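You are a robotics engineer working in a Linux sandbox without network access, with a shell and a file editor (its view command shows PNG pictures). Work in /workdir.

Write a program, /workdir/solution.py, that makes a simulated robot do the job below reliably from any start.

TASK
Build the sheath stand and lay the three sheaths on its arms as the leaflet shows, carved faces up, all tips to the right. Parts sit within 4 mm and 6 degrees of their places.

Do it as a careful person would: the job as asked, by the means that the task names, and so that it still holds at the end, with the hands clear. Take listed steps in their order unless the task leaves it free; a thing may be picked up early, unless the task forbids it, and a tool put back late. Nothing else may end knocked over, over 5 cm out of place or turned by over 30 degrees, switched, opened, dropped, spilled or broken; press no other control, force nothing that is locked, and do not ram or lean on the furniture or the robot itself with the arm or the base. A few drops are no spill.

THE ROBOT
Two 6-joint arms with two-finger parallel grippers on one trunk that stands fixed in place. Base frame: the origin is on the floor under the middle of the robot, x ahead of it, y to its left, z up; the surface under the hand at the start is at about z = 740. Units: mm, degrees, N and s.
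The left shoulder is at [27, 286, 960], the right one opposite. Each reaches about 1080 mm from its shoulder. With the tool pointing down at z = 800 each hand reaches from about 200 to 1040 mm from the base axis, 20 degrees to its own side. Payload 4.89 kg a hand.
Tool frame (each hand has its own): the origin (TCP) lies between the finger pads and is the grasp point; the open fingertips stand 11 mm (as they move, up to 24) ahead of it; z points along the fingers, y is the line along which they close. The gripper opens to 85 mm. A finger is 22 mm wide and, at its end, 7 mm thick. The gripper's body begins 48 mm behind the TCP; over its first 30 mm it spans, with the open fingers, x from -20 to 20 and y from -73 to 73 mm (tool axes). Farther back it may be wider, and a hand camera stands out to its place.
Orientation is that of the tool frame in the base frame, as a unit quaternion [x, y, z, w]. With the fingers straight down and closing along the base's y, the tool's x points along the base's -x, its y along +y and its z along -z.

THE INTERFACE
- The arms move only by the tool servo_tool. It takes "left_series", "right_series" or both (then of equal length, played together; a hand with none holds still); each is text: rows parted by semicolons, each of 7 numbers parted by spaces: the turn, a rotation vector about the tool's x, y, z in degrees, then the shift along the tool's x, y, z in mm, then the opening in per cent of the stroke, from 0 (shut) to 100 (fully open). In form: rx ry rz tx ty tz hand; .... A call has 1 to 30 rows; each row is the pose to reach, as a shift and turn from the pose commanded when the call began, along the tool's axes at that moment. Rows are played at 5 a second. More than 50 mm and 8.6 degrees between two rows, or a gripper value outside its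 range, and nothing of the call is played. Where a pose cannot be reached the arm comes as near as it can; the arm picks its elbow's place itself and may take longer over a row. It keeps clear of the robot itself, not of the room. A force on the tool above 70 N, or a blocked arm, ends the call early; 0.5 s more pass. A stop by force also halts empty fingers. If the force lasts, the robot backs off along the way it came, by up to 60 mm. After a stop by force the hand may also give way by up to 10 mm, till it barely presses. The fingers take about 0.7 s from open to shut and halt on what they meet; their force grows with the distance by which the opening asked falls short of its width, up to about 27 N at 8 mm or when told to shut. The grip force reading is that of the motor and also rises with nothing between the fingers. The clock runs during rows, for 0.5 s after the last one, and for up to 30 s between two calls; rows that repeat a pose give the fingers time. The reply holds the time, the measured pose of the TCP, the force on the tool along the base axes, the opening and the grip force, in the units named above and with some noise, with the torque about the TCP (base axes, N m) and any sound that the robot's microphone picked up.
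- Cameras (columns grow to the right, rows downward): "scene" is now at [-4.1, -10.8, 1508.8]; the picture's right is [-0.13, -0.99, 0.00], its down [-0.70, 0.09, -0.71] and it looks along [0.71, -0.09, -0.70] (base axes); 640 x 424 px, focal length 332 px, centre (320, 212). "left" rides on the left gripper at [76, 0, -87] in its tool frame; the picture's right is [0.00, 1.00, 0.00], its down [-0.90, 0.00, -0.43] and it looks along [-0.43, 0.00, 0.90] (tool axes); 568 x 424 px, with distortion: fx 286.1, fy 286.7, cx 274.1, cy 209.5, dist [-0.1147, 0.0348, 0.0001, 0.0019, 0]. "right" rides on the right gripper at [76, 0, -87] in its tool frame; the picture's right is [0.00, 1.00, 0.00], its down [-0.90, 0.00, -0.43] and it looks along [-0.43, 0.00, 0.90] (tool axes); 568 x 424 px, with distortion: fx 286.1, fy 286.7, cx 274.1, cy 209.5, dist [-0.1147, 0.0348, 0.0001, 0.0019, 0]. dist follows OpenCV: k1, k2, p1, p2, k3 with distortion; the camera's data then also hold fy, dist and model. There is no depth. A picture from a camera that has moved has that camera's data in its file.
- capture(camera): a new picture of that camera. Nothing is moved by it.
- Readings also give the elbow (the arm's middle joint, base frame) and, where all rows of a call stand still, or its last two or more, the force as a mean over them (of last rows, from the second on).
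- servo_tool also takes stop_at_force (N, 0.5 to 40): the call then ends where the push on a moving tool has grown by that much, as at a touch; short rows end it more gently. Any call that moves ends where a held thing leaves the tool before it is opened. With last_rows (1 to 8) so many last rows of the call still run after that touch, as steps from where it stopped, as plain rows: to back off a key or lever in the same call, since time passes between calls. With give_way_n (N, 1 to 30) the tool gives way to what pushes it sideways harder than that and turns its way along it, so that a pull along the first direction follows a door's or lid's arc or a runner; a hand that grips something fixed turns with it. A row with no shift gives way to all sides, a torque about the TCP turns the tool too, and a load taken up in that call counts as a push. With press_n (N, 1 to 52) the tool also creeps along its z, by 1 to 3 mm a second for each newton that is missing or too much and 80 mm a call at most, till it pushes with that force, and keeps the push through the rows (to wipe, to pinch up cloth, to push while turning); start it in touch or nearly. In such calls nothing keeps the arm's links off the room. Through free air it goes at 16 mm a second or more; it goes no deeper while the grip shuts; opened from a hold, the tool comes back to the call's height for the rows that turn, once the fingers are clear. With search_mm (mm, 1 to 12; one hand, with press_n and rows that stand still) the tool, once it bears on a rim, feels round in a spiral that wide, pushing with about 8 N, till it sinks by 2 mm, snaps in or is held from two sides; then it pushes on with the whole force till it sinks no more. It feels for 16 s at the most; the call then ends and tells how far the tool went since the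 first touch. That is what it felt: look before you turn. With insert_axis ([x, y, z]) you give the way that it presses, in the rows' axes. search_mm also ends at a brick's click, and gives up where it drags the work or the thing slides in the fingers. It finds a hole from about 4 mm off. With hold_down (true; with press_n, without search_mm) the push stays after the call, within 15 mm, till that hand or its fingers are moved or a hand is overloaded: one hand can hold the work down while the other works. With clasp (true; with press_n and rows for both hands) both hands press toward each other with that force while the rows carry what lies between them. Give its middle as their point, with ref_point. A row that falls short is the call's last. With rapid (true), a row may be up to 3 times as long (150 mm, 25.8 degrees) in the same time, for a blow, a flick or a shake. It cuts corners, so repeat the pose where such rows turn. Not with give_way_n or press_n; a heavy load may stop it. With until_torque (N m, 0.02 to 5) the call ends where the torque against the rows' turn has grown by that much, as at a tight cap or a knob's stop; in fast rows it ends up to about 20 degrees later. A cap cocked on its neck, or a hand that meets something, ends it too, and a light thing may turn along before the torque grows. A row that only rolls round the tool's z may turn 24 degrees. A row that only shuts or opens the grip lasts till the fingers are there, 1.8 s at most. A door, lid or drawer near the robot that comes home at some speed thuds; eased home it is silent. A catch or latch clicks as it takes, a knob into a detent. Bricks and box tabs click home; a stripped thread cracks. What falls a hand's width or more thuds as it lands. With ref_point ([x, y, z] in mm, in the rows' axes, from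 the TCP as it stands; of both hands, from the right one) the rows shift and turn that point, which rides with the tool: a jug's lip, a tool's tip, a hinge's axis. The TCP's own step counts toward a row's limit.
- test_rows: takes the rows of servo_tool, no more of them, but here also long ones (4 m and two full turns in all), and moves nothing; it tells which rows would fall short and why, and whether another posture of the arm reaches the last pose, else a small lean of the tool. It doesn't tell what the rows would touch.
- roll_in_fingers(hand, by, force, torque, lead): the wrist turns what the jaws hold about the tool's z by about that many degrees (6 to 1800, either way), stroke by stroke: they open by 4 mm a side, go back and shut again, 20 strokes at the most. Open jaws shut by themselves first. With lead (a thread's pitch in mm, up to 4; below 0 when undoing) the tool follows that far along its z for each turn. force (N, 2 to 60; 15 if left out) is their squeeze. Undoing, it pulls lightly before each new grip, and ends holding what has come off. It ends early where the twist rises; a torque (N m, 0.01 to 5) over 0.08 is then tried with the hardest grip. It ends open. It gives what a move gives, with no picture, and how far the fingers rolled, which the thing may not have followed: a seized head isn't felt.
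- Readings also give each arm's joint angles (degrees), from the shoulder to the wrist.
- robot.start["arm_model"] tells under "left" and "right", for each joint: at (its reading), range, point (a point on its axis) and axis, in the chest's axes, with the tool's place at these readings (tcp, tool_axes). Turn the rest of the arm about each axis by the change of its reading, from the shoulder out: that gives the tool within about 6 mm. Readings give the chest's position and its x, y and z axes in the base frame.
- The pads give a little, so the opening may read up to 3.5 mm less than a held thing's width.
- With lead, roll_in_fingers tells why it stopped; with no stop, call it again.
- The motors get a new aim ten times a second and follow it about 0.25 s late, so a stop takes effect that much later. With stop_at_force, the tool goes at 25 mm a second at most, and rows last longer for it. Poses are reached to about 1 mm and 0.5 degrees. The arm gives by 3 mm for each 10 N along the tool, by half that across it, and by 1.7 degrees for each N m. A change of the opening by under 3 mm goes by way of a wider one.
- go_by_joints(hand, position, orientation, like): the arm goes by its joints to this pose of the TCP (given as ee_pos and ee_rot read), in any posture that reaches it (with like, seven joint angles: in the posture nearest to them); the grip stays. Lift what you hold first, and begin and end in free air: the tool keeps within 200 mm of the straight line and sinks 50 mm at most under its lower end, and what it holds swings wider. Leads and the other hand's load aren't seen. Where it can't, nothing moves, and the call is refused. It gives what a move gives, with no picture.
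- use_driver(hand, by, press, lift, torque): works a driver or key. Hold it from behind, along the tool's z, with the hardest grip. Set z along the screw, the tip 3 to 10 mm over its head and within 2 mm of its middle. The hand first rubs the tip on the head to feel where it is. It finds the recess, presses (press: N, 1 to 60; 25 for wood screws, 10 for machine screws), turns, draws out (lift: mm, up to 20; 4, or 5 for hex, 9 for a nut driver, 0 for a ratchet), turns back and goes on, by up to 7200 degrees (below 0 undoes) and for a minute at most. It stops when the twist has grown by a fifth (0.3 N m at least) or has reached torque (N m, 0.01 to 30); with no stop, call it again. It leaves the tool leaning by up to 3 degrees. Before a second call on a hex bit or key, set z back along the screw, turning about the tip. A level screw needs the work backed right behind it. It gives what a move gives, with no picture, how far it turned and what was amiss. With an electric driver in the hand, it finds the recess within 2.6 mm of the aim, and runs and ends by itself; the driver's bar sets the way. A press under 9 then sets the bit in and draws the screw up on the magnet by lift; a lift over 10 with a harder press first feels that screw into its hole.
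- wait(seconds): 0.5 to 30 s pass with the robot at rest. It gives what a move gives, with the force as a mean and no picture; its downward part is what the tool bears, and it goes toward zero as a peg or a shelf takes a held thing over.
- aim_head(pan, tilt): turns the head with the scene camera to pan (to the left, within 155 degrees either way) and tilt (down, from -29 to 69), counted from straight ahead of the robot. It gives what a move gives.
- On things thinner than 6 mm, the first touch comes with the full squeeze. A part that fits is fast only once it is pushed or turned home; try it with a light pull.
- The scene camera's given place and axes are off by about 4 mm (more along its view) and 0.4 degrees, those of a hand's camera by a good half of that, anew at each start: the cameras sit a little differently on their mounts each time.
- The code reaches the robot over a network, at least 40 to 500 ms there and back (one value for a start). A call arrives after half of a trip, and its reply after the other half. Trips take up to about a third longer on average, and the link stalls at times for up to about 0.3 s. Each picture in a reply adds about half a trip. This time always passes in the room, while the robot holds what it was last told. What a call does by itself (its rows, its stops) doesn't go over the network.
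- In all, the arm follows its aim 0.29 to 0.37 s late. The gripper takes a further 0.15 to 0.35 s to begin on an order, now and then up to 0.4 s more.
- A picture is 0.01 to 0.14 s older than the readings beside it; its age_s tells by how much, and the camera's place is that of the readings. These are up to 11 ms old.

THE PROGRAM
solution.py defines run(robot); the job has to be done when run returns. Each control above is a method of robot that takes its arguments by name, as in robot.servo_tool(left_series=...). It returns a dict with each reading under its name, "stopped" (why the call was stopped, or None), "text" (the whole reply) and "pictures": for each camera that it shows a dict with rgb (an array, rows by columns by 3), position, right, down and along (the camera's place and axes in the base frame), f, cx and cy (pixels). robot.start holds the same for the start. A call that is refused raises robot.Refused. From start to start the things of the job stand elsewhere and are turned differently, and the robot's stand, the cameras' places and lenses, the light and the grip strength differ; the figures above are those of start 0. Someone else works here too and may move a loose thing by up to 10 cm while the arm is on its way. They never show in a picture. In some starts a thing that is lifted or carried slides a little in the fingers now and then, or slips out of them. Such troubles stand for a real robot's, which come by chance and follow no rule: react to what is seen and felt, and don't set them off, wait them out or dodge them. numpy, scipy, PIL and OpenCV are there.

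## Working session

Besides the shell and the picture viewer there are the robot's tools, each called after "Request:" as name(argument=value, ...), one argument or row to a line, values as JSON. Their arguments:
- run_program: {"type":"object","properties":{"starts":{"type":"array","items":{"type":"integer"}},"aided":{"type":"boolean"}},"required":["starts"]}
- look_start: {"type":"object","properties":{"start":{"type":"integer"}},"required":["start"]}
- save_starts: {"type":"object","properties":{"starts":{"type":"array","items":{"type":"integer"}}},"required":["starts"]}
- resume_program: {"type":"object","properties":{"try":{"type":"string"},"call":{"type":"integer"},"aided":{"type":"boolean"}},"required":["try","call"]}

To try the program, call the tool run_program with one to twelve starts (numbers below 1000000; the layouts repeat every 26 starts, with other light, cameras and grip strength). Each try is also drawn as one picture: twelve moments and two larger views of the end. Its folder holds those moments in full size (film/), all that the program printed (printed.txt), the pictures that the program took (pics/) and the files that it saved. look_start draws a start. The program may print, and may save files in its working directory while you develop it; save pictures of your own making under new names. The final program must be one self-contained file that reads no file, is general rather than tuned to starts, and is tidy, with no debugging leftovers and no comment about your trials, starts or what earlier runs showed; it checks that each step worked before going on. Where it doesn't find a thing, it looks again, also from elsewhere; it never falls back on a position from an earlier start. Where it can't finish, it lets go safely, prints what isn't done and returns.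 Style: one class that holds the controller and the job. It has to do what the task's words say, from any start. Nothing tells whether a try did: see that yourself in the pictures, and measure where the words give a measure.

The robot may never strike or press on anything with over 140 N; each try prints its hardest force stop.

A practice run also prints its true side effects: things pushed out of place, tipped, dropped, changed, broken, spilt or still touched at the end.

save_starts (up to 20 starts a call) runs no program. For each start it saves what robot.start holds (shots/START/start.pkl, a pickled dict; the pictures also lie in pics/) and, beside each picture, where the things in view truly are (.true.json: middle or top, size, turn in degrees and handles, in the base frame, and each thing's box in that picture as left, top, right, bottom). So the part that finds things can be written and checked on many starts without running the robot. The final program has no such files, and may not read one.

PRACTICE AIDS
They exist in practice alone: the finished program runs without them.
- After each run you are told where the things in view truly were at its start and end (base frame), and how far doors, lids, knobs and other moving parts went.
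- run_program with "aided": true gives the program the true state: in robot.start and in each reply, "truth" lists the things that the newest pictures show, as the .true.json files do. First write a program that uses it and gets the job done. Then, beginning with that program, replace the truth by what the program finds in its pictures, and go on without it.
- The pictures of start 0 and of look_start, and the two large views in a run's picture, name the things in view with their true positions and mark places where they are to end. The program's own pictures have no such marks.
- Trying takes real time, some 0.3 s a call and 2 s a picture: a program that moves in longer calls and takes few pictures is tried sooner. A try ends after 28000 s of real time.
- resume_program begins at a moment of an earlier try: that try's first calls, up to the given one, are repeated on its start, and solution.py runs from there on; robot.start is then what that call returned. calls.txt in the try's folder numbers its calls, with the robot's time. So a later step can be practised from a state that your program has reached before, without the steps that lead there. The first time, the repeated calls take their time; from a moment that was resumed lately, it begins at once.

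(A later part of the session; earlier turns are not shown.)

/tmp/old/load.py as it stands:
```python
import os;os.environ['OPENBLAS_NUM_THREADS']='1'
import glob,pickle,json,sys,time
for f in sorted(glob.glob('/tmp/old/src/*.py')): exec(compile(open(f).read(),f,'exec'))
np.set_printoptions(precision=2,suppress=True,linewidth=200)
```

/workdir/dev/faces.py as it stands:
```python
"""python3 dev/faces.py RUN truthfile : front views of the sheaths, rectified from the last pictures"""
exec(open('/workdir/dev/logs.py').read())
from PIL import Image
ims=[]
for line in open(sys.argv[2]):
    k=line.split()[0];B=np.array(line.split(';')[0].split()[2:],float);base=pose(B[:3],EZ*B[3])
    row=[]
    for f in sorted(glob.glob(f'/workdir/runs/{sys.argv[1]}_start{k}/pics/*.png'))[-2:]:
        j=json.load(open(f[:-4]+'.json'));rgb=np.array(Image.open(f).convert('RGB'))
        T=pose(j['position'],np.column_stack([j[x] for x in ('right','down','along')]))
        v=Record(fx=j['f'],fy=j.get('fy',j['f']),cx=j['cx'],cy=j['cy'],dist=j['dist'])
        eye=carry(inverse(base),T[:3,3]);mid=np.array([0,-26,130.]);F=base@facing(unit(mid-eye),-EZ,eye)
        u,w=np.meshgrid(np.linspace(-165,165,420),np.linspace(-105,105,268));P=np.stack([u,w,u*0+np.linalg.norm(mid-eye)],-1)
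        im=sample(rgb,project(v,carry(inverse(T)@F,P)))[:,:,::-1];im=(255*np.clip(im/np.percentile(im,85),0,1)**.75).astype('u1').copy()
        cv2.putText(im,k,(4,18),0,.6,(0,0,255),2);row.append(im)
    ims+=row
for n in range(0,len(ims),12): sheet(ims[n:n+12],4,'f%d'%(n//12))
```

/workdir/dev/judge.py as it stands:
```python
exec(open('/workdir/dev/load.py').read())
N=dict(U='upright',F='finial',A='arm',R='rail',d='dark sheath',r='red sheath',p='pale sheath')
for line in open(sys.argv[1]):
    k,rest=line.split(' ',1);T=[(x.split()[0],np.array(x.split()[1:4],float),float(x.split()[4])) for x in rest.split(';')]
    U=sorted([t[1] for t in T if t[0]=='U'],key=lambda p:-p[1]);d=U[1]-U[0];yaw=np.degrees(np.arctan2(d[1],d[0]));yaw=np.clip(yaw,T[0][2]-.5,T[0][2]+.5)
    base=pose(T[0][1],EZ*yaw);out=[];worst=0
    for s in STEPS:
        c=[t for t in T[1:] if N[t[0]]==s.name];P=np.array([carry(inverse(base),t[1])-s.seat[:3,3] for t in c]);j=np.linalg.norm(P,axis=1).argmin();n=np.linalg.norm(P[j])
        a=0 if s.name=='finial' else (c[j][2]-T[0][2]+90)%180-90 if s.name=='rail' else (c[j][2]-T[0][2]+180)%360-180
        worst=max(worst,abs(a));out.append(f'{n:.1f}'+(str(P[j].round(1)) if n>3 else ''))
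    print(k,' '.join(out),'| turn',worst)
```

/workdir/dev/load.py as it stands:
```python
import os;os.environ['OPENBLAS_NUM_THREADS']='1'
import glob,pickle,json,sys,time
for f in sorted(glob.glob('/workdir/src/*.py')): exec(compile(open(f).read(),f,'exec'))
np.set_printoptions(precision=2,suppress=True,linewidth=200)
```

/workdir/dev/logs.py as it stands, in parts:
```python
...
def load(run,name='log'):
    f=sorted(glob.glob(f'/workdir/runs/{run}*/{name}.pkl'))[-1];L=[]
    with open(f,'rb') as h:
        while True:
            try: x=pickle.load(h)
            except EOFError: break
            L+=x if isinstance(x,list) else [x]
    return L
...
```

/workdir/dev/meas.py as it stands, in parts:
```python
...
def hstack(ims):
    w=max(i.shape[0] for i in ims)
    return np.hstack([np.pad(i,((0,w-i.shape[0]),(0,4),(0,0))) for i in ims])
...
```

```bash
cd /workdir && export OPENBLAS_NUM_THREADS=1 && cp solution.py dev/solution_033.py && cp -r src dev/src_033 && cat > dev/truth/033.txt <<'EOF'
229 B 862 -22 754 -89;U 888 53 861 -89;F 879 -97 978 0;A 840 52 818 -88;A 840 52 873 -88;A 844 -99 873 -88;U 892 -97 861 -88;F 876 53 978 0;A 837 51 928 -87;A 843 -99 928 -88;A 843 -98 818 -89;R 904 -21 950 91;d 836 -24 829 -88;r 835 -22 884 -89;p 835 -23 939 -90
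231 B 834 2 754 -80;U 849 81 861 -81;F 863 -69 977 0;A 801 72 873 -80;A 827 -75 818 -80;A 801 72 818 -80;U 875 -67 861 -80;F 837 78 978 0;A 827 -75 873 -80;A 801 72 928 -80;A 824 -75 928 -81;R 876 9 950 -80;d 810 -3 829 -80;r 808 -3 884 -80;p 808 -2 939 -81
234 B 906 -120 754 -91;U 933 -195 861 -91;F 921 -195 978 0;A 884 -193 928 -91;A 884 -194 873 -91;A 886 -45 873 -90;U 935 -45 861 -90;F 923 -45 978 0;A 887 -44 818 -91;A 884 -194 818 -91;A 886 -45 928 -90;R 948 -120 950 89;d 879 -120 829 -91;r 880 -120 884 -91;p 880 -120 939 -91
235 B 927 -98 754 -81;U 943 -19 861 -81;F 930 -21 978 0;A 919 -175 928 -81;A 895 -27 928 -80;A 894 -27 873 -81;U 967 -167 861 -81;F 955 -169 978 0;A 895 -28 818 -79;A 919 -174 873 -82;A 919 -175 818 -82;R 969 -91 950 -81;d 903 -103 829 -80;r 901 -101 884 -81;p 901 -102 939 -81
237 B 922 60 754 -90;U 950 135 861 -90;F 938 135 978 0;A 902 135 928 -90;A 902 135 818 -91;A 902 135 873 -90;U 951 -15 861 -90;F 938 -15 978 0;A 902 -15 818 -91;A 902 -15 873 -90;A 902 -15 928 -90;R 964 60 950 90;d 896 59 829 -90;r 897 60 884 -89;p 896 60 939 -90
238 B 905 -99 754 -90;U 933 -24 861 -90;F 921 -174 978 0;A 885 -24 928 -90;A 884 -24 873 -90;A 885 -174 873 -90;U 933 -174 861 -90;F 921 -24 978 0;A 884 -174 928 -90;A 884 -174 818 -90;A 885 -24 818 -90;R 947 -99 950 90;d 878 -100 828 -89;r 879 -99 884 -90;p 880 -99 939 -90
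239 B 865 119 754 -104;U 910 185 861 -103;F 863 43 978 0;A 827 51 818 -104;A 827 51 928 -103;A 862 196 928 -103;U 874 40 861 -104;F 898 188 977 0;A 827 52 873 -105;A 862 196 873 -103;A 862 196 818 -103;R 906 110 950 76;d 839 125 828 -104;r 840 126 884 -104;p 840 124 939 -104
240 B 891 1 754 -89;U 919 76 861 -89;F 907 76 978 0;A 872 -75 873 -89;A 870 75 873 -88;A 870 75 818 -89;U 921 -74 861 -89;F 909 -74 978 0;A 872 -75 928 -89;A 870 75 928 -89;A 872 -74 818 -90;R 934 1 950 -89;d 866 0 829 -89;r 865 -1 884 -90;p 865 0 939 -90
250 B 800 20 754 -79;U 814 99 861 -80;F 830 -51 978 0;A 794 -58 928 -79;A 766 91 873 -80;A 767 91 928 -80;U 842 -48 861 -79;F 802 97 977 0;A 765 90 818 -80;A 794 -58 818 -79;A 794 -58 873 -79;R 842 28 950 101;d 776 16 829 -80;r 775 16 884 -78;p 776 16 939 -79
251 B 868 -107 754 -85;U 889 -30 861 -85;F 878 -31 978 0;A 854 -184 928 -85;A 854 -184 818 -85;A 841 -34 818 -85;U 902 -180 861 -85;F 890 -181 978 0;A 841 -35 873 -85;A 841 -35 928 -85;A 854 -184 873 -85;R 910 -104 950 -85;d 843 -109 829 -85;r 841 -109 884 -86;p 841 -110 939 -86
253 B 882 -107 754 -80;U 897 -29 861 -81;F 911 -178 978 0;A 849 -36 928 -81;A 875 -185 873 -81;A 874 -185 818 -80;U 923 -177 861 -80;F 886 -30 978 0;A 848 -36 818 -81;A 875 -186 928 -79;A 849 -37 873 -80;R 924 -100 950 -80;d 856 -111 828 -81;r 857 -112 884 -80;p 857 -111 939 -80
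254 B 922 100 754 -79;U 936 179 861 -79;F 924 177 978 0;A 888 169 818 -78;A 917 23 928 -79;A 888 170 928 -79;U 964 32 861 -79;F 953 30 977 0;A 915 23 818 -79;A 915 23 873 -80;A 888 170 873 -78;R 964 109 950 -79;d 896 97 828 -80;r 897 95 884 -79;p 898 95 939 -77
EOF
python3 dev/judge.py dev/truth/033.txt; python3 dev/faces.py 033 dev/truth/033.txt; ls v/f*.png; for d in runs/033_start*; do echo $d $(grep -ci "blocked" $d/calls.txt) $(wc -l < $d/calls.txt); done; head -5 runs/033_start229/calls.txt
```

```text
229 0.7 0.8 0.3 2.1 1.7 2.1 2.5 2.8 2.2 0.5 1.1 1.5 1.5 1.3 | turn 2.0
231 0.5 0.4 0.7 1.9 2.0 1.9 2.0 1.9 2.6 0.7 0.8 1.9 1.0 1.0 | turn 1.0
234 0.4 0.4 0.6 2.2 1.8 1.7 1.8 1.7 2.4 0.4 0.4 1.3 0.9 0.9 | turn 1.0
235 0.6 0.7 0.6 2.0 1.9 1.6 2.4 1.9 1.9 0.9 0.6 2.0 1.4 0.9 | turn 2.0
237 0.5 0.5 0.4 2.4 1.8 2.4 1.8 2.4 1.8 0.6 0.6 1.2 1.3 0.8 | turn 1.0
238 0.0 0.0 0.3 2.1 1.6 1.6 2.1 2.1 1.6 0.3 0.3 1.4 0.8 1.3 | turn 1.0
239 0.3 0.5 1.2 1.9 1.8 1.9 1.9 1.9 1.8 0.9 0.9 0.8 1.1 1.5 | turn 1.0
240 1.1 1.1 1.1 2.2 2.1 2.2 2.2 2.2 2.2 1.1 1.1 1.4 1.8 1.0 | turn 1.0
250 0.5 0.6 0.7 1.6 1.9 2.3 1.9 2.8 1.9 0.8 0.5 1.9 1.3 1.9 | turn 1.0
251 0.4 0.8 0.7 1.7 1.8 2.0 1.8 2.0 1.8 0.6 0.8 1.2 1.4 1.6 | turn 1.0
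253 0.8 1.1 0.7 1.8 1.7 1.9 1.9 2.0 2.4 1.3 0.4 0.7 1.1 1.1 | turn 1.0
254 0.5 0.6 1.3 2.0 1.7 1.9 1.7 1.9 2.6 0.5 1.6 1.9 1.0 1.7 | turn 2.0
v/f0.png
v/f1.png
runs/033_start229 0 582
runs/033_start231 0 446
runs/033_start234 0 424
runs/033_start235 0 508
runs/033_start237 0 389
runs/033_start238 0 435
runs/033_start239 0 466
runs/033_start240 0 484
runs/033_start250 0 488
runs/033_start251 0 383
runs/033_start253 0 419
runs/033_start254 0 452
1 1.8 s servo_tool
2 3.9 s servo_tool
3 4.0 s capture
4 4.3 s capture
5 6.0 s servo_tool
```

View /workdir/v/f0.png

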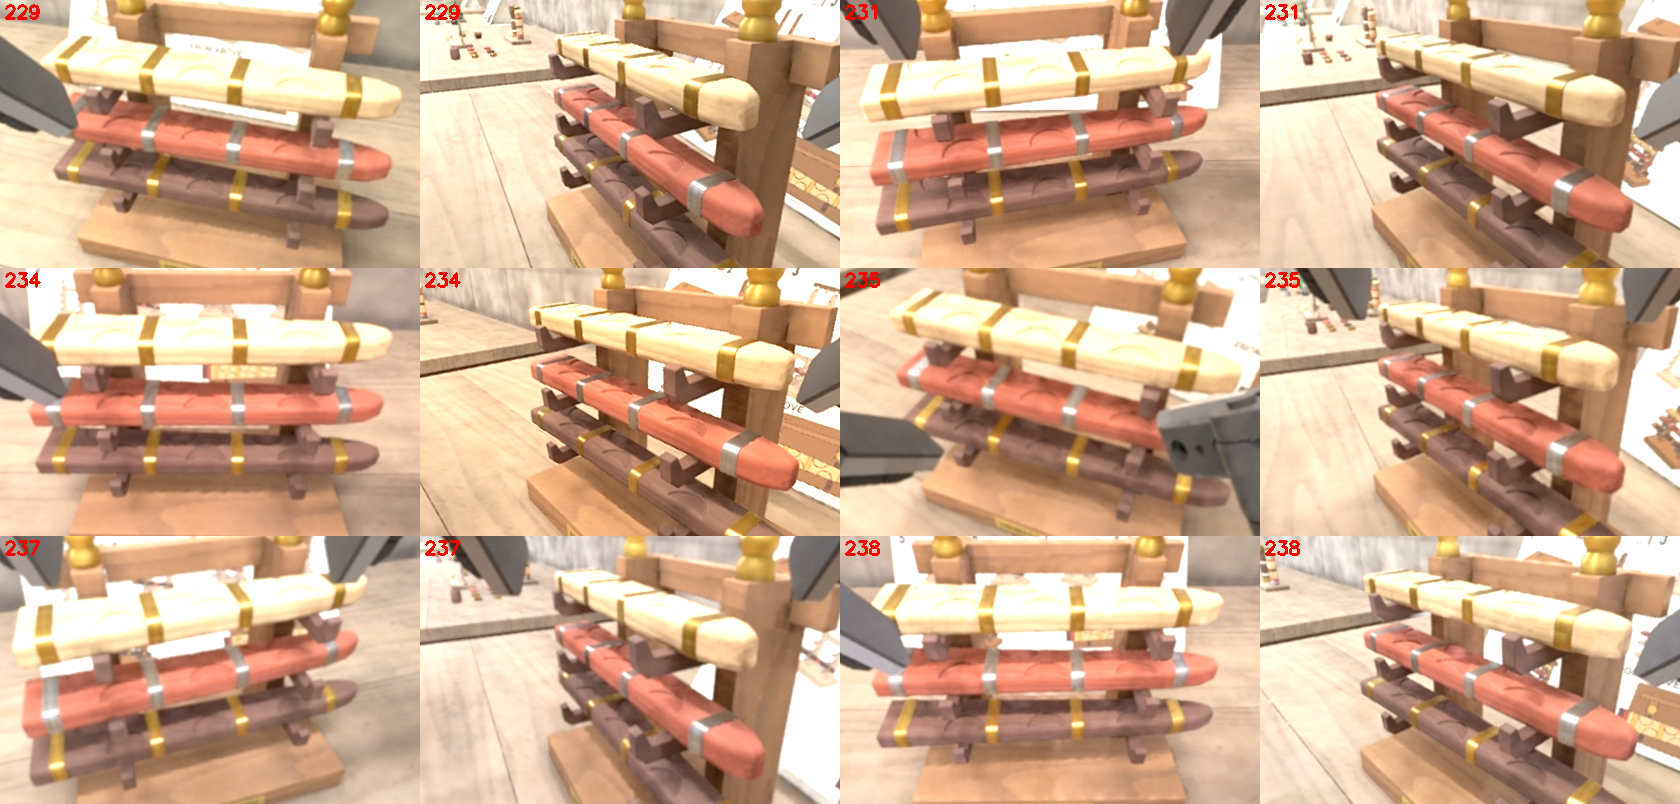

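View /workdir/v/f1.png

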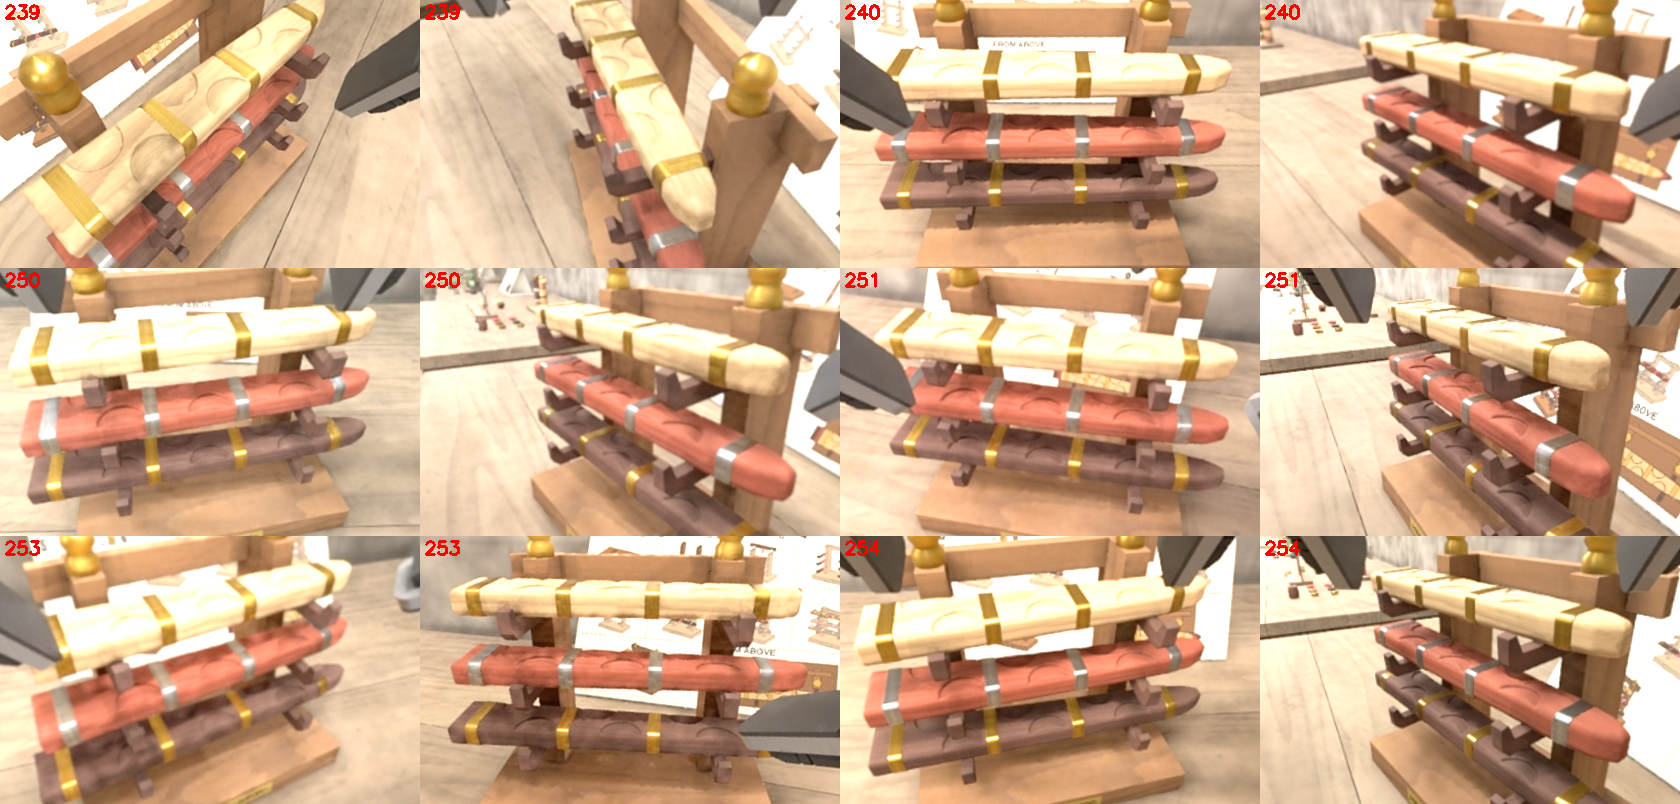

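```bash
cd /workdir && export OPENBLAS_NUM_THREADS=1 && ls runs/033_start239/film | tail -4; ls runs/033_start239/pics/*.png | tail -8; cat runs/033_start229/printed.txt; grep -n "^STEPS" -B2 -A16 src/20_shapes.py
```

```text
08_381s.png
09_526s.png
10_653s.png
11_794s.png
runs/033_start239/pics/493_left.png
runs/033_start239/pics/494_right.png
runs/033_start239/pics/497_left.png
runs/033_start239/pics/498_right.png
runs/033_start239/pics/504_left.png
runs/033_start239/pics/505_right.png
runs/033_start239/pics/510_left.png
runs/033_start239/pics/511_right.png
Setback: no way to lay the arm down
Setback: no way to lay the arm down
The stand is built and the sheaths lie on it.
```

View /workdir/runs/033_start239/film.png

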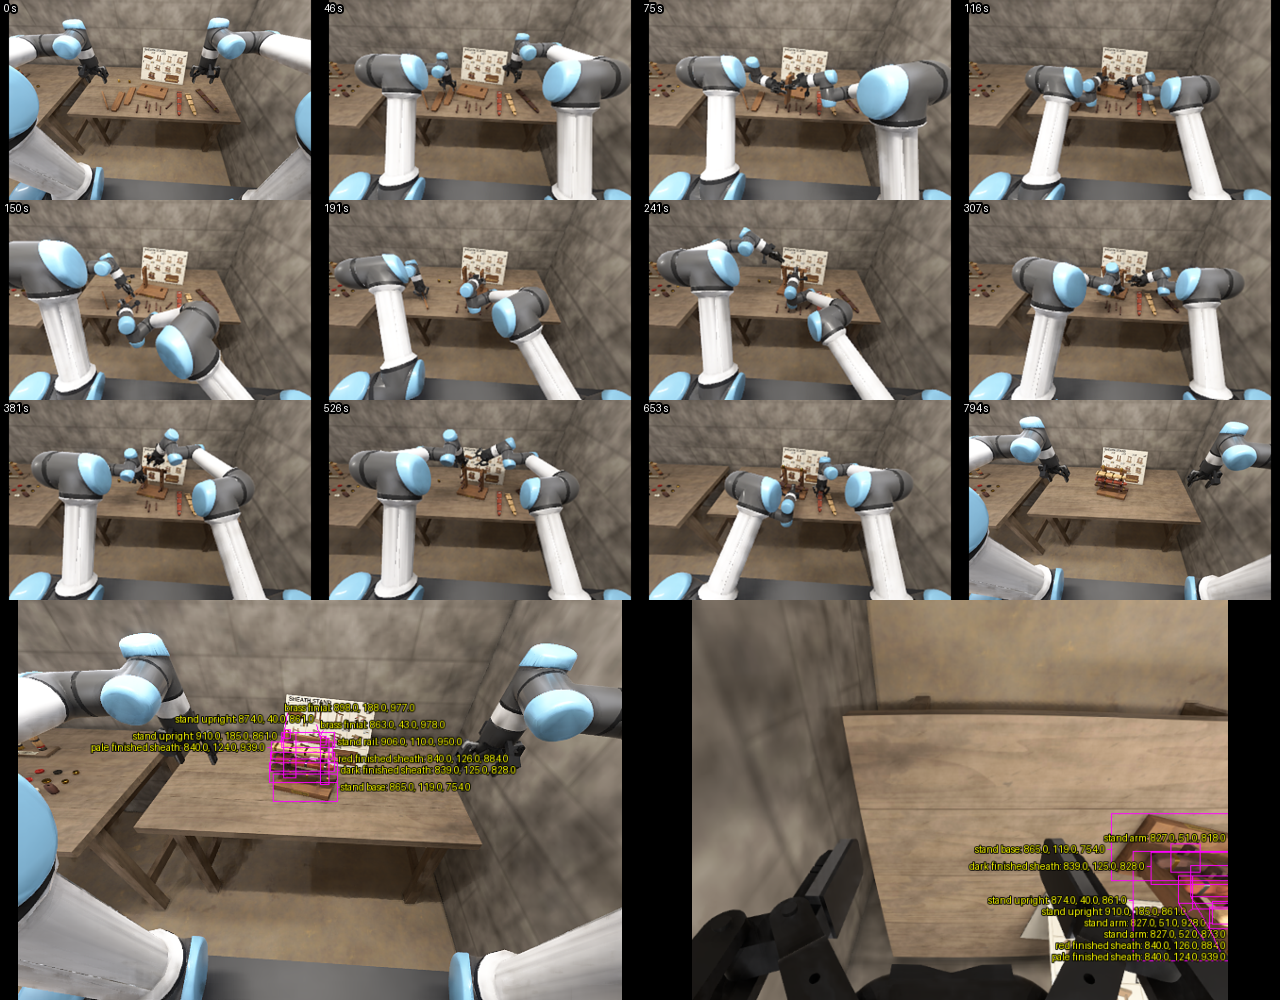

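```bash
cd /workdir && export OPENBLAS_NUM_THREADS=1 && python3 - <<'EOF'
from PIL import Image
import glob,numpy as np
fs=sorted(glob.glob('runs/033_start239/pics/*.png'))[-8:-2]
W=Image.new('RGB',(568*3,424*2))
for k,f in enumerate(fs):
    a=np.array(Image.open(f).convert('RGB')).astype(float);a=(255*np.clip(a/np.percentile(a,92),0,1)**.75).astype('u1')
    W.paste(Image.fromarray(a).rotate(180),(568*(k%3),424*(k//3)))
W.save('v/a.png')
EOF
grep -n "STEPS" src/*.py | head -5; sed -n '/^def steps\|^STEPS/,+18p' src/*.py | head -50; cat dev/ends.py
```

```text
src/40_class.py:28:STEPS = [Record(number=k, name=name, seat=seat, joint=JOINTS[name.split()[-1]]) for k, (name, seat) in enumerate(chain(
src/40_class.py:45:                      for k, name in enumerate(["base"] + [step.name for step in STEPS])]
src/40_class.py:198:        borne = [other for other in self.parts if other.step in STEPS[2:] and part in self.hosts_of(other.step)]
src/40_class.py:668:        for handle, hand in product(list(filter(None, map(self.sitter, STEPS[:2]))) or [base], HANDS):
src/40_class.py:765:                last = max(k for k, step in enumerate(STEPS) if step.name == part.name)
STEPS = [Record(number=k, name=name, seat=seat, joint=JOINTS[name.split()[-1]]) for k, (name, seat) in enumerate(chain(
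    [("upright", post) for post in POSTS],
    [("rail", pose((0, POST_Y + 14.1, 195.7)))],
    [("arm", post @ pose((0, -49.3, z + 5.6))) for z in HOLES_Z for post in POSTS],
    [("finial", post @ pose((0, DOWEL_Y, 116.7))) for post in POSTS],
    [(name + " sheath", pose((0, -26, 121.2 + z))) for name, z in zip(("dark", "red", "pale"), HOLES_Z)]))]

SURVEY = [((640, 330, 1200), 0, -2), ((720, 260, 1150), 0, 14), ((800, 450, 1080), -75, 12)]
PROUD = 1.0                         # how far an arm may be seen to stand out of its seat


class StandBuilder:
    """Builds the sheath stand and lays the sheaths on it. A step that goes wrong raises RuntimeError."""

    def __init__(self, robot):
        self.robot = robot
        self.parts = [Record(number=k, name=name, model=KIT[name], T=None, last=None, hand=None, seat=None, step=None)
                      for k, name in enumerate(["base"] + [step.name for step in STEPS])]
        self.base = self.parts[0]
"""python3 dev/ends.py RUN... : true end errors (aided runs), from the truth beside the last pictures"""
exec(open('/workdir/dev/logs.py').read())
for d in sorted(sum([glob.glob(f'/workdir/runs/{r}_*') for r in sys.argv[1:]],[])):
    L=load(d.split('/')[-1]);T=[t for e in L[-2:] for t in e['truth'] or []]
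    B=[t for t in T if t['name']=='stand base']
    if not B: print(d,'no truth');continue
    base=pose(B[0]['centre'],EZ*B[0]['yaw']);out=[]
    for s in STEPS:
        c=[t for t in T if s.name.split()[0] in t['name'].split()]
        if not c: out.append('   ?   ');continue
        P=np.array([carry(inverse(base),np.array(t['centre'],float))-s.seat[:3,3] for t in c]);k=np.linalg.norm(P,axis=1).argmin()
        n=np.linalg.norm(P[k]);out.append('X' if n>30 else f"{n:.1f}/{c[k]['tilt']:.0f}"+(str(P[k].round(1)) if n>2.8 else ''))
    print(d.split('/')[-1],' '.join(out))
```

View /workdir/v/a.png

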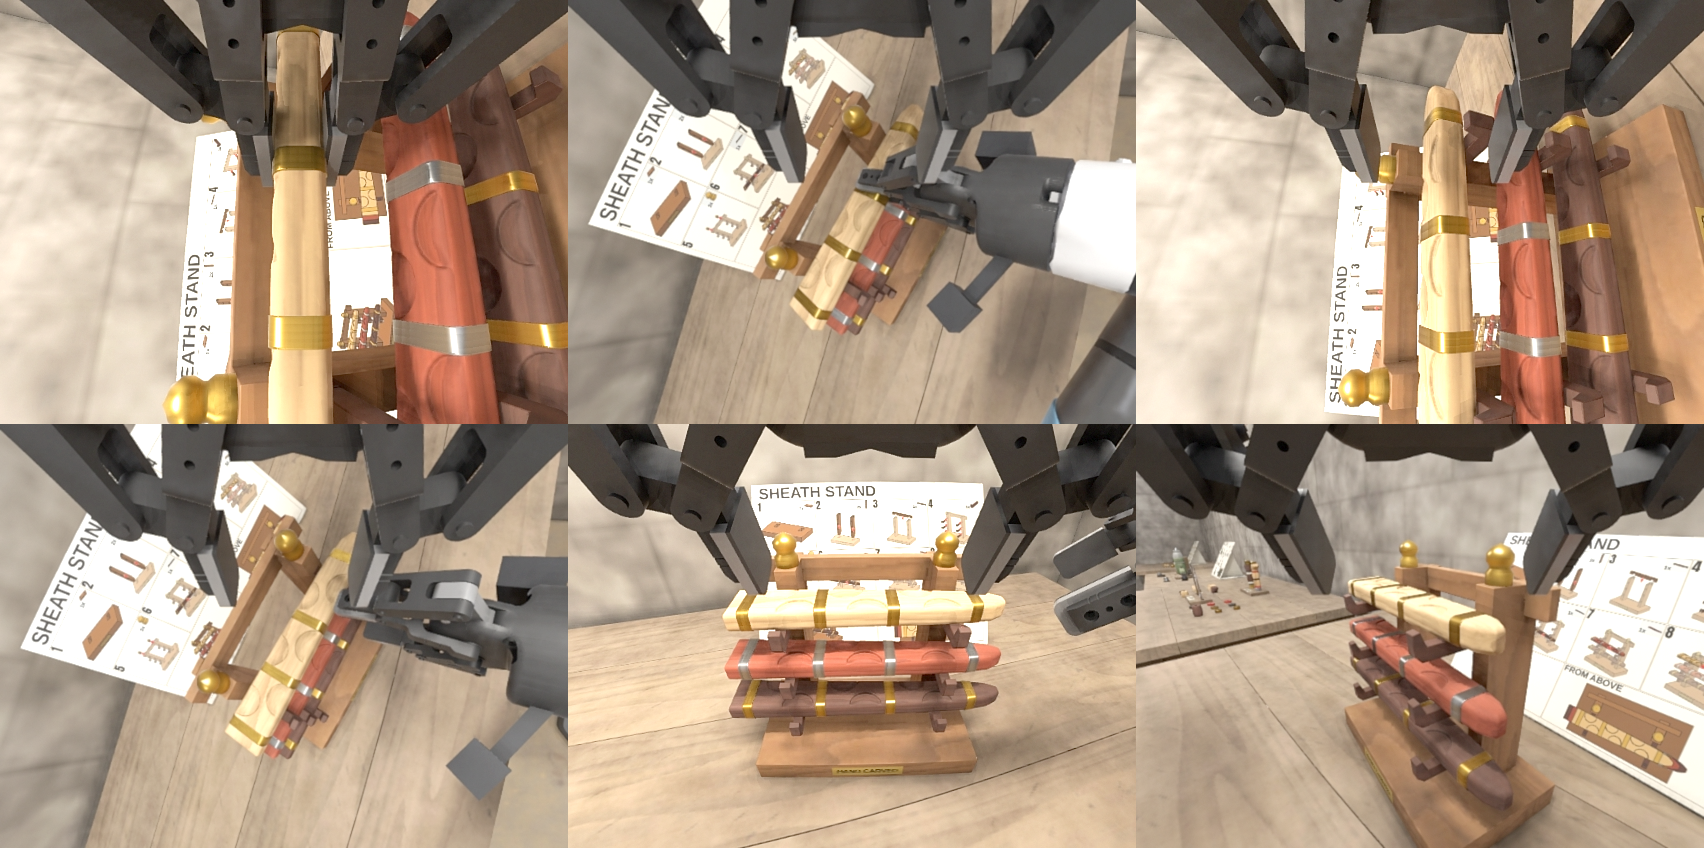

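```bash
cd /workdir && export OPENBLAS_NUM_THREADS=1; cat dev/sheet.py; for s in 229 231 234 235; do echo == $s; ls runs/033_start$s; ls runs/033_start$s/pics/*.png | wc -l; grep -v "servo_tool$\|capture$" runs/033_start$s/calls.txt | head -20; done; sed -n 395,470p src/40_class.py
```

```text
import cv2,numpy as np,pickle,glob,sys
L=pickle.load(open(sorted(glob.glob('runs/*/log.pkl'))[-1],'rb'))
idx=[int(a) for a in sys.argv[1:]] or range(len(L))
ims=[cv2.putText(np.ascontiguousarray(cv2.resize(L[i][1]['rgb'][:,:,::-1],(568,424))),f'{i} {L[i][0]}',(5,15),0,.5,(0,255,0)) for i in idx]
while len(ims)%3: ims.append(ims[0]*0)
cv2.imwrite('v/a.png',np.vstack([np.hstack(ims[i:i+3]) for i in range(0,len(ims),3)]))
== 229
calls.txt
film
film.png
pics
printed.txt
solution.py
183
== 231
calls.txt
film
film.png
pics
printed.txt
solution.py
147
== 234
calls.txt
film
film.png
pics
printed.txt
solution.py
135
== 235
calls.txt
film
film.png
pics
printed.txt
solution.py
158
294 544.6 s wait
        q = joints(giver, poses @ grip)
        reached = np.minimum(leeway(q), leeway(joints(giver, backed(poses @ grip, STANDOFF)))) > 8
        reached[reached] = gaps(placed(poses[reached], part.model.boxes), fixed, 26) > 25
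        poses, first = poses[reached], effort(q[reached], start) / 4 + (poses[reached, 2, 3] - TABLE) / 150
        options = []
        for k in best:
            tools = poses @ takes.tools[k]
            q = joints(taker, tools)
            total = first + costs[k] + effort(q, takes.ends[k]) / 4
            total[np.minimum(leeway(q), leeway(joints(taker, backed(tools, STANDOFF)))) < 8] = np.inf
            options += [(total[n], n, k) for n in np.argsort(total)[:25] if np.isfinite(total[n])]
        if not options:
            return None
        costs, places, chosen = (list(column) for column in zip(*sorted(options)))
        poses, takes = poses[places], subset(takes, chosen)
        giving, taking = (
            np.stack([limbs(hand, backed(poses @ tools, back), widths + PLAY) for back in (0, STANDOFF)], 1)
            for hand, tools, widths in ((giver, grip, width), (taker, takes.tools, takes.widths)))
        for k, T in enumerate(poses):
            both = np.concatenate([*giving[k], *taking[k], placed(T, part.model.boxes)])
            if (lowest(both) > TABLE + 45 and gaps(giving[k, :, -11:], np.concatenate(taking[k]), 40).min() > 30
                    and gaps(both[None], fixed, 26)[0] > 25):
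                return Record(cost=costs[k], T=T, grip=takes.tools[k], width=takes.widths[k])
        return None

    def takings(self, hand, part, goals, way, fixed):
        """The grips with which a hand could set the part down, with its joint angles as it does so."""
        grips = grips_of(part.name)
        costs, best = self.placings(hand, grips, goals, way, fixed, 200)
        takes = subset(Record(tools=grips.tools, widths=grips.widths, costs=costs), np.isfinite(costs))
        takes.ends = joints(hand, goals[best[np.isfinite(costs)]] @ takes.tools)
        return takes

    def relays(self, hand, part, takes):
        """The grips in which a hand could hold a part for the other hand to get one of its best takes."""
        grips = grips_of(part.name)
        costs = [crowding(grips, takes.tools[k], takes.widths[k]) for k in np.argsort(takes.costs)[:6]]
        return Record(tools=grips.tools, widths=grips.widths,
                      costs=self.shaken(np.min([grips.costs + np.inf, *costs], axis=0), .5),
                      ends=np.tile(joints(hand, PARKED[hand]), (len(grips.costs), 1)))

    def pickings(self, hand, part, fixed, way=LIFT, enough=400):
        """The grips with which a hand could take a part from the table."""
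        grips = grips_from_above(part.name, part.T)
        tools = part.T @ grips.tools
        grips.costs = strain(hand, tools, grips.widths, way, fixed,
                             grips.costs + effort(joints(hand, tools), joints(hand, PARKED[hand])) / 6, enough)
        return subset(grips, np.isfinite(grips.costs))

    def bother(self, part, fixed):
        """How hard it is to take a part from the table; infinite if it cannot be done."""
        return min(self.pickings(hand, part, fixed, enough=10).costs.min(initial=np.inf) for hand in HANDS)

    def choose_grip(self, parts, goals, way):
        """Which part to take up, and how: best so that it can go to a goal directly or through the other hand."""
        picks = [(part, hand, self.pickings(hand, part, self.things(part), way_out(part, self.things(part))))
                 for part in parts for hand in HANDS]
        picks = [(part, hand, grips) for part, hand, grips in picks if len(grips.costs)]
        if not picks:
            self.free_up(parts[0])
            raise RuntimeError(f"the {parts[0].name} could not be taken up where it lay")
        options = []
        for n, (part, hand, grips) in enumerate(picks):
            costs = self.placings(hand, grips, goals, way, self.things(part))[0]
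            options += [(costs.min(), n, costs.argmin())] if np.isfinite(costs.min()) else []
        if not options or min(options)[0] > 12:
            for n, (part, hand, grips) in enumerate(picks):
                fixed = self.things(part)
                takes = self.takings(OTHER[hand], part, goals, way, fixed)
                plans = ((k, self.meeting(part, hand, grips.tools[k], grips.widths[k], takes, fixed,
                                          joints(hand, part.T @ grips.tools[k])))
                         for k in np.argsort(grips.costs)[:60])
                options += islice(((grips.costs[k] + plan.cost, n, k) for k, plan in plans if plan), 6)
        _, n, k = min(options or [(grips.costs.min(), n, grips.costs.argmin()) for n, (*_, grips) in enumerate(picks)])
        part, hand, grips = picks[n]
        return part, hand, grips.tools[k], grips.widths[k]
```

View /workdir/runs/033_start229/film.png

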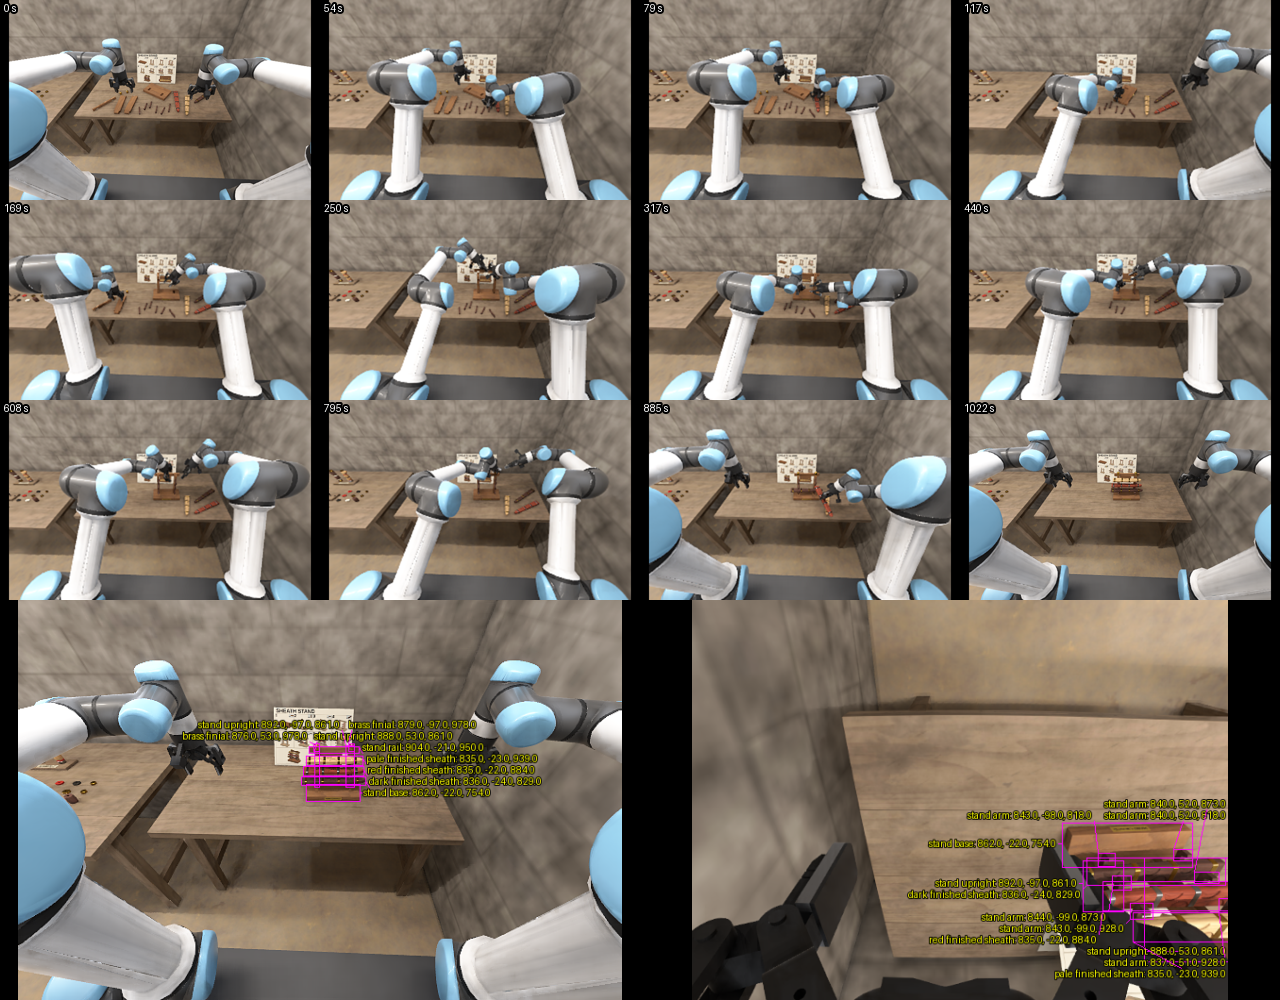

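```bash
cd /workdir && export OPENBLAS_NUM_THREADS=1 && cat > dev/strip.py <<'EOF'
"""python3 dev/strip.py RUNDIR from to [step] : contact sheet of a try's pictures -> v/a.png"""
import glob,sys,cv2,numpy as np,json
fs=sorted(glob.glob(f'/workdir/runs/{sys.argv[1]}/pics/*.png'))
if len(sys.argv)==2:
    for k,f in enumerate(fs): j=json.load(open(f[:-4]+'.json'));print(k,f.split('/')[-1][:5],*np.round(j['position']).astype(int),end=' | ')
    sys.exit()
idx=range(*map(int,sys.argv[2:]));ims=[]
for i in idx:
    a=cv2.imread(fs[i])[::-1,::-1].astype(float);a=(255*np.clip(a/np.percentile(a,92),0,1)**.75).astype('u1')
    ims.append(cv2.putText(cv2.resize(a,(284,212),interpolation=cv2.INTER_AREA),f'{i} '+fs[i].split('/')[-1][:5],(3,205),0,.5,(0,0,255),2))
while len(ims)%6: ims.append(ims[0]*0)
cv2.imwrite('/workdir/v/a.png',np.vstack([np.hstack(ims[i:i+6]) for i in range(0,len(ims),6)]))
EOF
python3 - <<'EOF'
import glob,json,numpy as np
for s in (229,231,234,235):
    fs=sorted(glob.glob(f'/workdir/runs/033_start{s}/pics/*.png'))
    print(s,[ (k,f.split('/')[-1][:5]) for k,f in enumerate(fs) if json.load(open(f[:-4]+'.json'))['position'][2]>1225])
EOF
sed -n 470,572p src/40_class.py
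```

```text
229 [(2, '000_s')]
231 [(2, '000_s')]
234 [(2, '000_s')]
235 [(2, '000_s')]
        return part, hand, grips.tools[k], grips.widths[k]

    def close_on(self, hand, part, place, grip, width):
        """Moves the open fingers in along themselves and shuts them on the part."""
        tool, opening = place @ grip, self.opening[hand]
        self.settle(hand, backed(tool, 28), np.zeros((1, 3)), 1.0, tool[:3, 2])
        blocked = self.push(hand, (tool - self.tool[hand])[:3, 3], 8, 5)
        off = inverse(self.tool[hand]) @ tool
        if not blocked:
            self.set_opening(hand, 0)
        if blocked or abs(self.width[hand] - width) > (1.4 if width < 15 else 3):
            self.set_opening(hand, opening)
            self.glide(hand, backed(tool, STANDOFF))
            if part in self.lying_parts():
                self.lose(part)
            raise RuntimeError(f"the fingers did not {'get round' if blocked else 'close on'} the {part.name}")
        part.hand, part.width = hand, self.width[hand]
        part.held = pose(off[:3, 3] * (1, 0, 1), turn_of(off) * (0, 1, 0)) @ inverse(grip)
        part.T = self.tool[hand] @ part.held

    def take(self, part, hand, grip, width):
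        """Grips a lying part after a look from right above it. Returns False if that shows it has moved."""
        before = part.T
        self.opening[hand] = width + PLAY
        self.travel(hand, backed(before @ grip, STANDOFF), [before @ grip])
        view = self.view(hand)
        self.put(part, best_lying(self.guess(part), view))
        self.observe([view])
        if self.missing():
            raise RuntimeError(f"the {self.missing()[0].name} is not where it was")
        room = room_at(hand, (part.T @ grip)[None], width + PLAY, self.things(part))[0]
        if max(apart(before, part.T)) > 12 or room < 0:
            return False
        self.close_on(hand, part, part.T, grip, width)
        return True

    def pick(self, parts, goals, way):
        """Takes one of the parts up from the table, and returns it."""
        for _ in range(4):
            part, hand, grip, width = self.choose_grip(parts, goals, way)
            if self.take(part, hand, grip, width):
                self.lift(hand, way_out(part, self.things(part)), 15)
                return part
        raise RuntimeError(f"the {parts[0].name} keeps moving")

    def check_hold(self, part, views):
        """Finds how a held part really lies in the fingers. Returns whether it was seen."""
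        pivot = EY * min(8, np.degrees(6 / part.model.half.max()))
        rings = [[pose((6 * x, 0, 6 * z), pivot * turn) @ part.held
                  for x, z, turn in product(range(-n, n + 1), range(-n, n + 1), range(-n - 1, n + 2))] for n in (1, 3)]
        best = refit(self.guess(part), views, *rings)
        if best.score < SURE * .8:
            return False
        part.held = righted(best, views)
        part.T = self.tool[part.hand] @ part.held
        return True

    def hand_over(self, part, goals, way):
        """Passes a part to the other hand, for that to set it down or else to pass it back. Returns whether it can."""
        giver, taker, fixed = part.hand, OTHER[part.hand], self.things(part)

        def meet(takes):
            start = joints(giver, self.tool[giver])
            return self.meeting(part, giver, inverse(part.held), part.width, takes, fixed, start)

        plan = (meet(self.takings(taker, part, goals, way, fixed))
                or meet(self.relays(taker, part, self.takings(giver, part, goals, way, fixed))))
        if plan is None:
            return False
        self.park(taker)
        self.travel(giver, plan.T @ inverse(part.held))
        self.opening[taker] = plan.width + PLAY
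        self.travel(taker, backed(part.T @ plan.grip, STANDOFF))
        if not self.check_hold(part, [self.view(hand) for hand in HANDS]):
            raise RuntimeError(f"the {part.name} is not seen in the {giver} hand")
        if room_at(taker, (part.T @ plan.grip)[None], plan.width + PLAY, self.arm(giver))[0] > 7:
            width = part.width
            self.close_on(taker, part, part.T, plan.grip, plan.width)
            self.set_opening(giver, width + PLAY + 2)
            self.glide(giver, backed(self.tool[giver], STANDOFF))
        return True

    def goal_for(self, part, goals, way):
        """Index of the goal that suits the present grip best, or None."""
        grip = Record(tools=inverse(part.held)[None], widths=np.array([part.width]), costs=np.zeros(1))
        costs, best = self.placings(part.hand, grip, goals, way, self.things(part), least=-.5)
        return best[0] if np.isfinite(costs[0]) else None

    def fetch(self, parts, goals, way):
        """Gets one of the parts into a hand. Returns it and the index of a goal that it can go to, or None for that."""
        self.empty_hands(parts)
        part = next((part for part in parts if part.hand), None) or self.pick(parts, goals, way)
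        for _ in range(4):
            if self.goal_for(part, goals, way) is not None or not self.hand_over(part, goals, way):
                break
        return part, self.goal_for(part, goals, way)

    def let_go(self, hand, part, play):
        """Opens the fingers and draws the hand back."""
        part.hand = None
        self.set_opening(hand, part.width + play)
        self.glide(hand, backed(self.tool[hand], STANDOFF), 15)
```

```bash
cd /workdir && python3 - <<'EOF'
import glob,json,numpy as np
for s in (229,231,234,235):
    fs=sorted(glob.glob(f'/workdir/runs/033_start{s}/pics/*.png'))
    P=np.array([json.load(open(f[:-4]+'.json'))['position'] for f in fs])
    print(s,len(fs),[k for k in range(9,len(fs)) if np.linalg.norm(P[k]-P[3])<10],P[3])
EOF
```

```text
229 183 [124] [ 642.2  331.7 1200. ]
231 147 [] [ 638.8  328.8 1198.7]
234 135 [] [ 639.1  330.6 1200.4]
235 158 [] [ 641.3  330.5 1199.7]
```

```bash
cd /workdir && python3 dev/strip.py 033_start229 108 138
```

```text
(no output)
```

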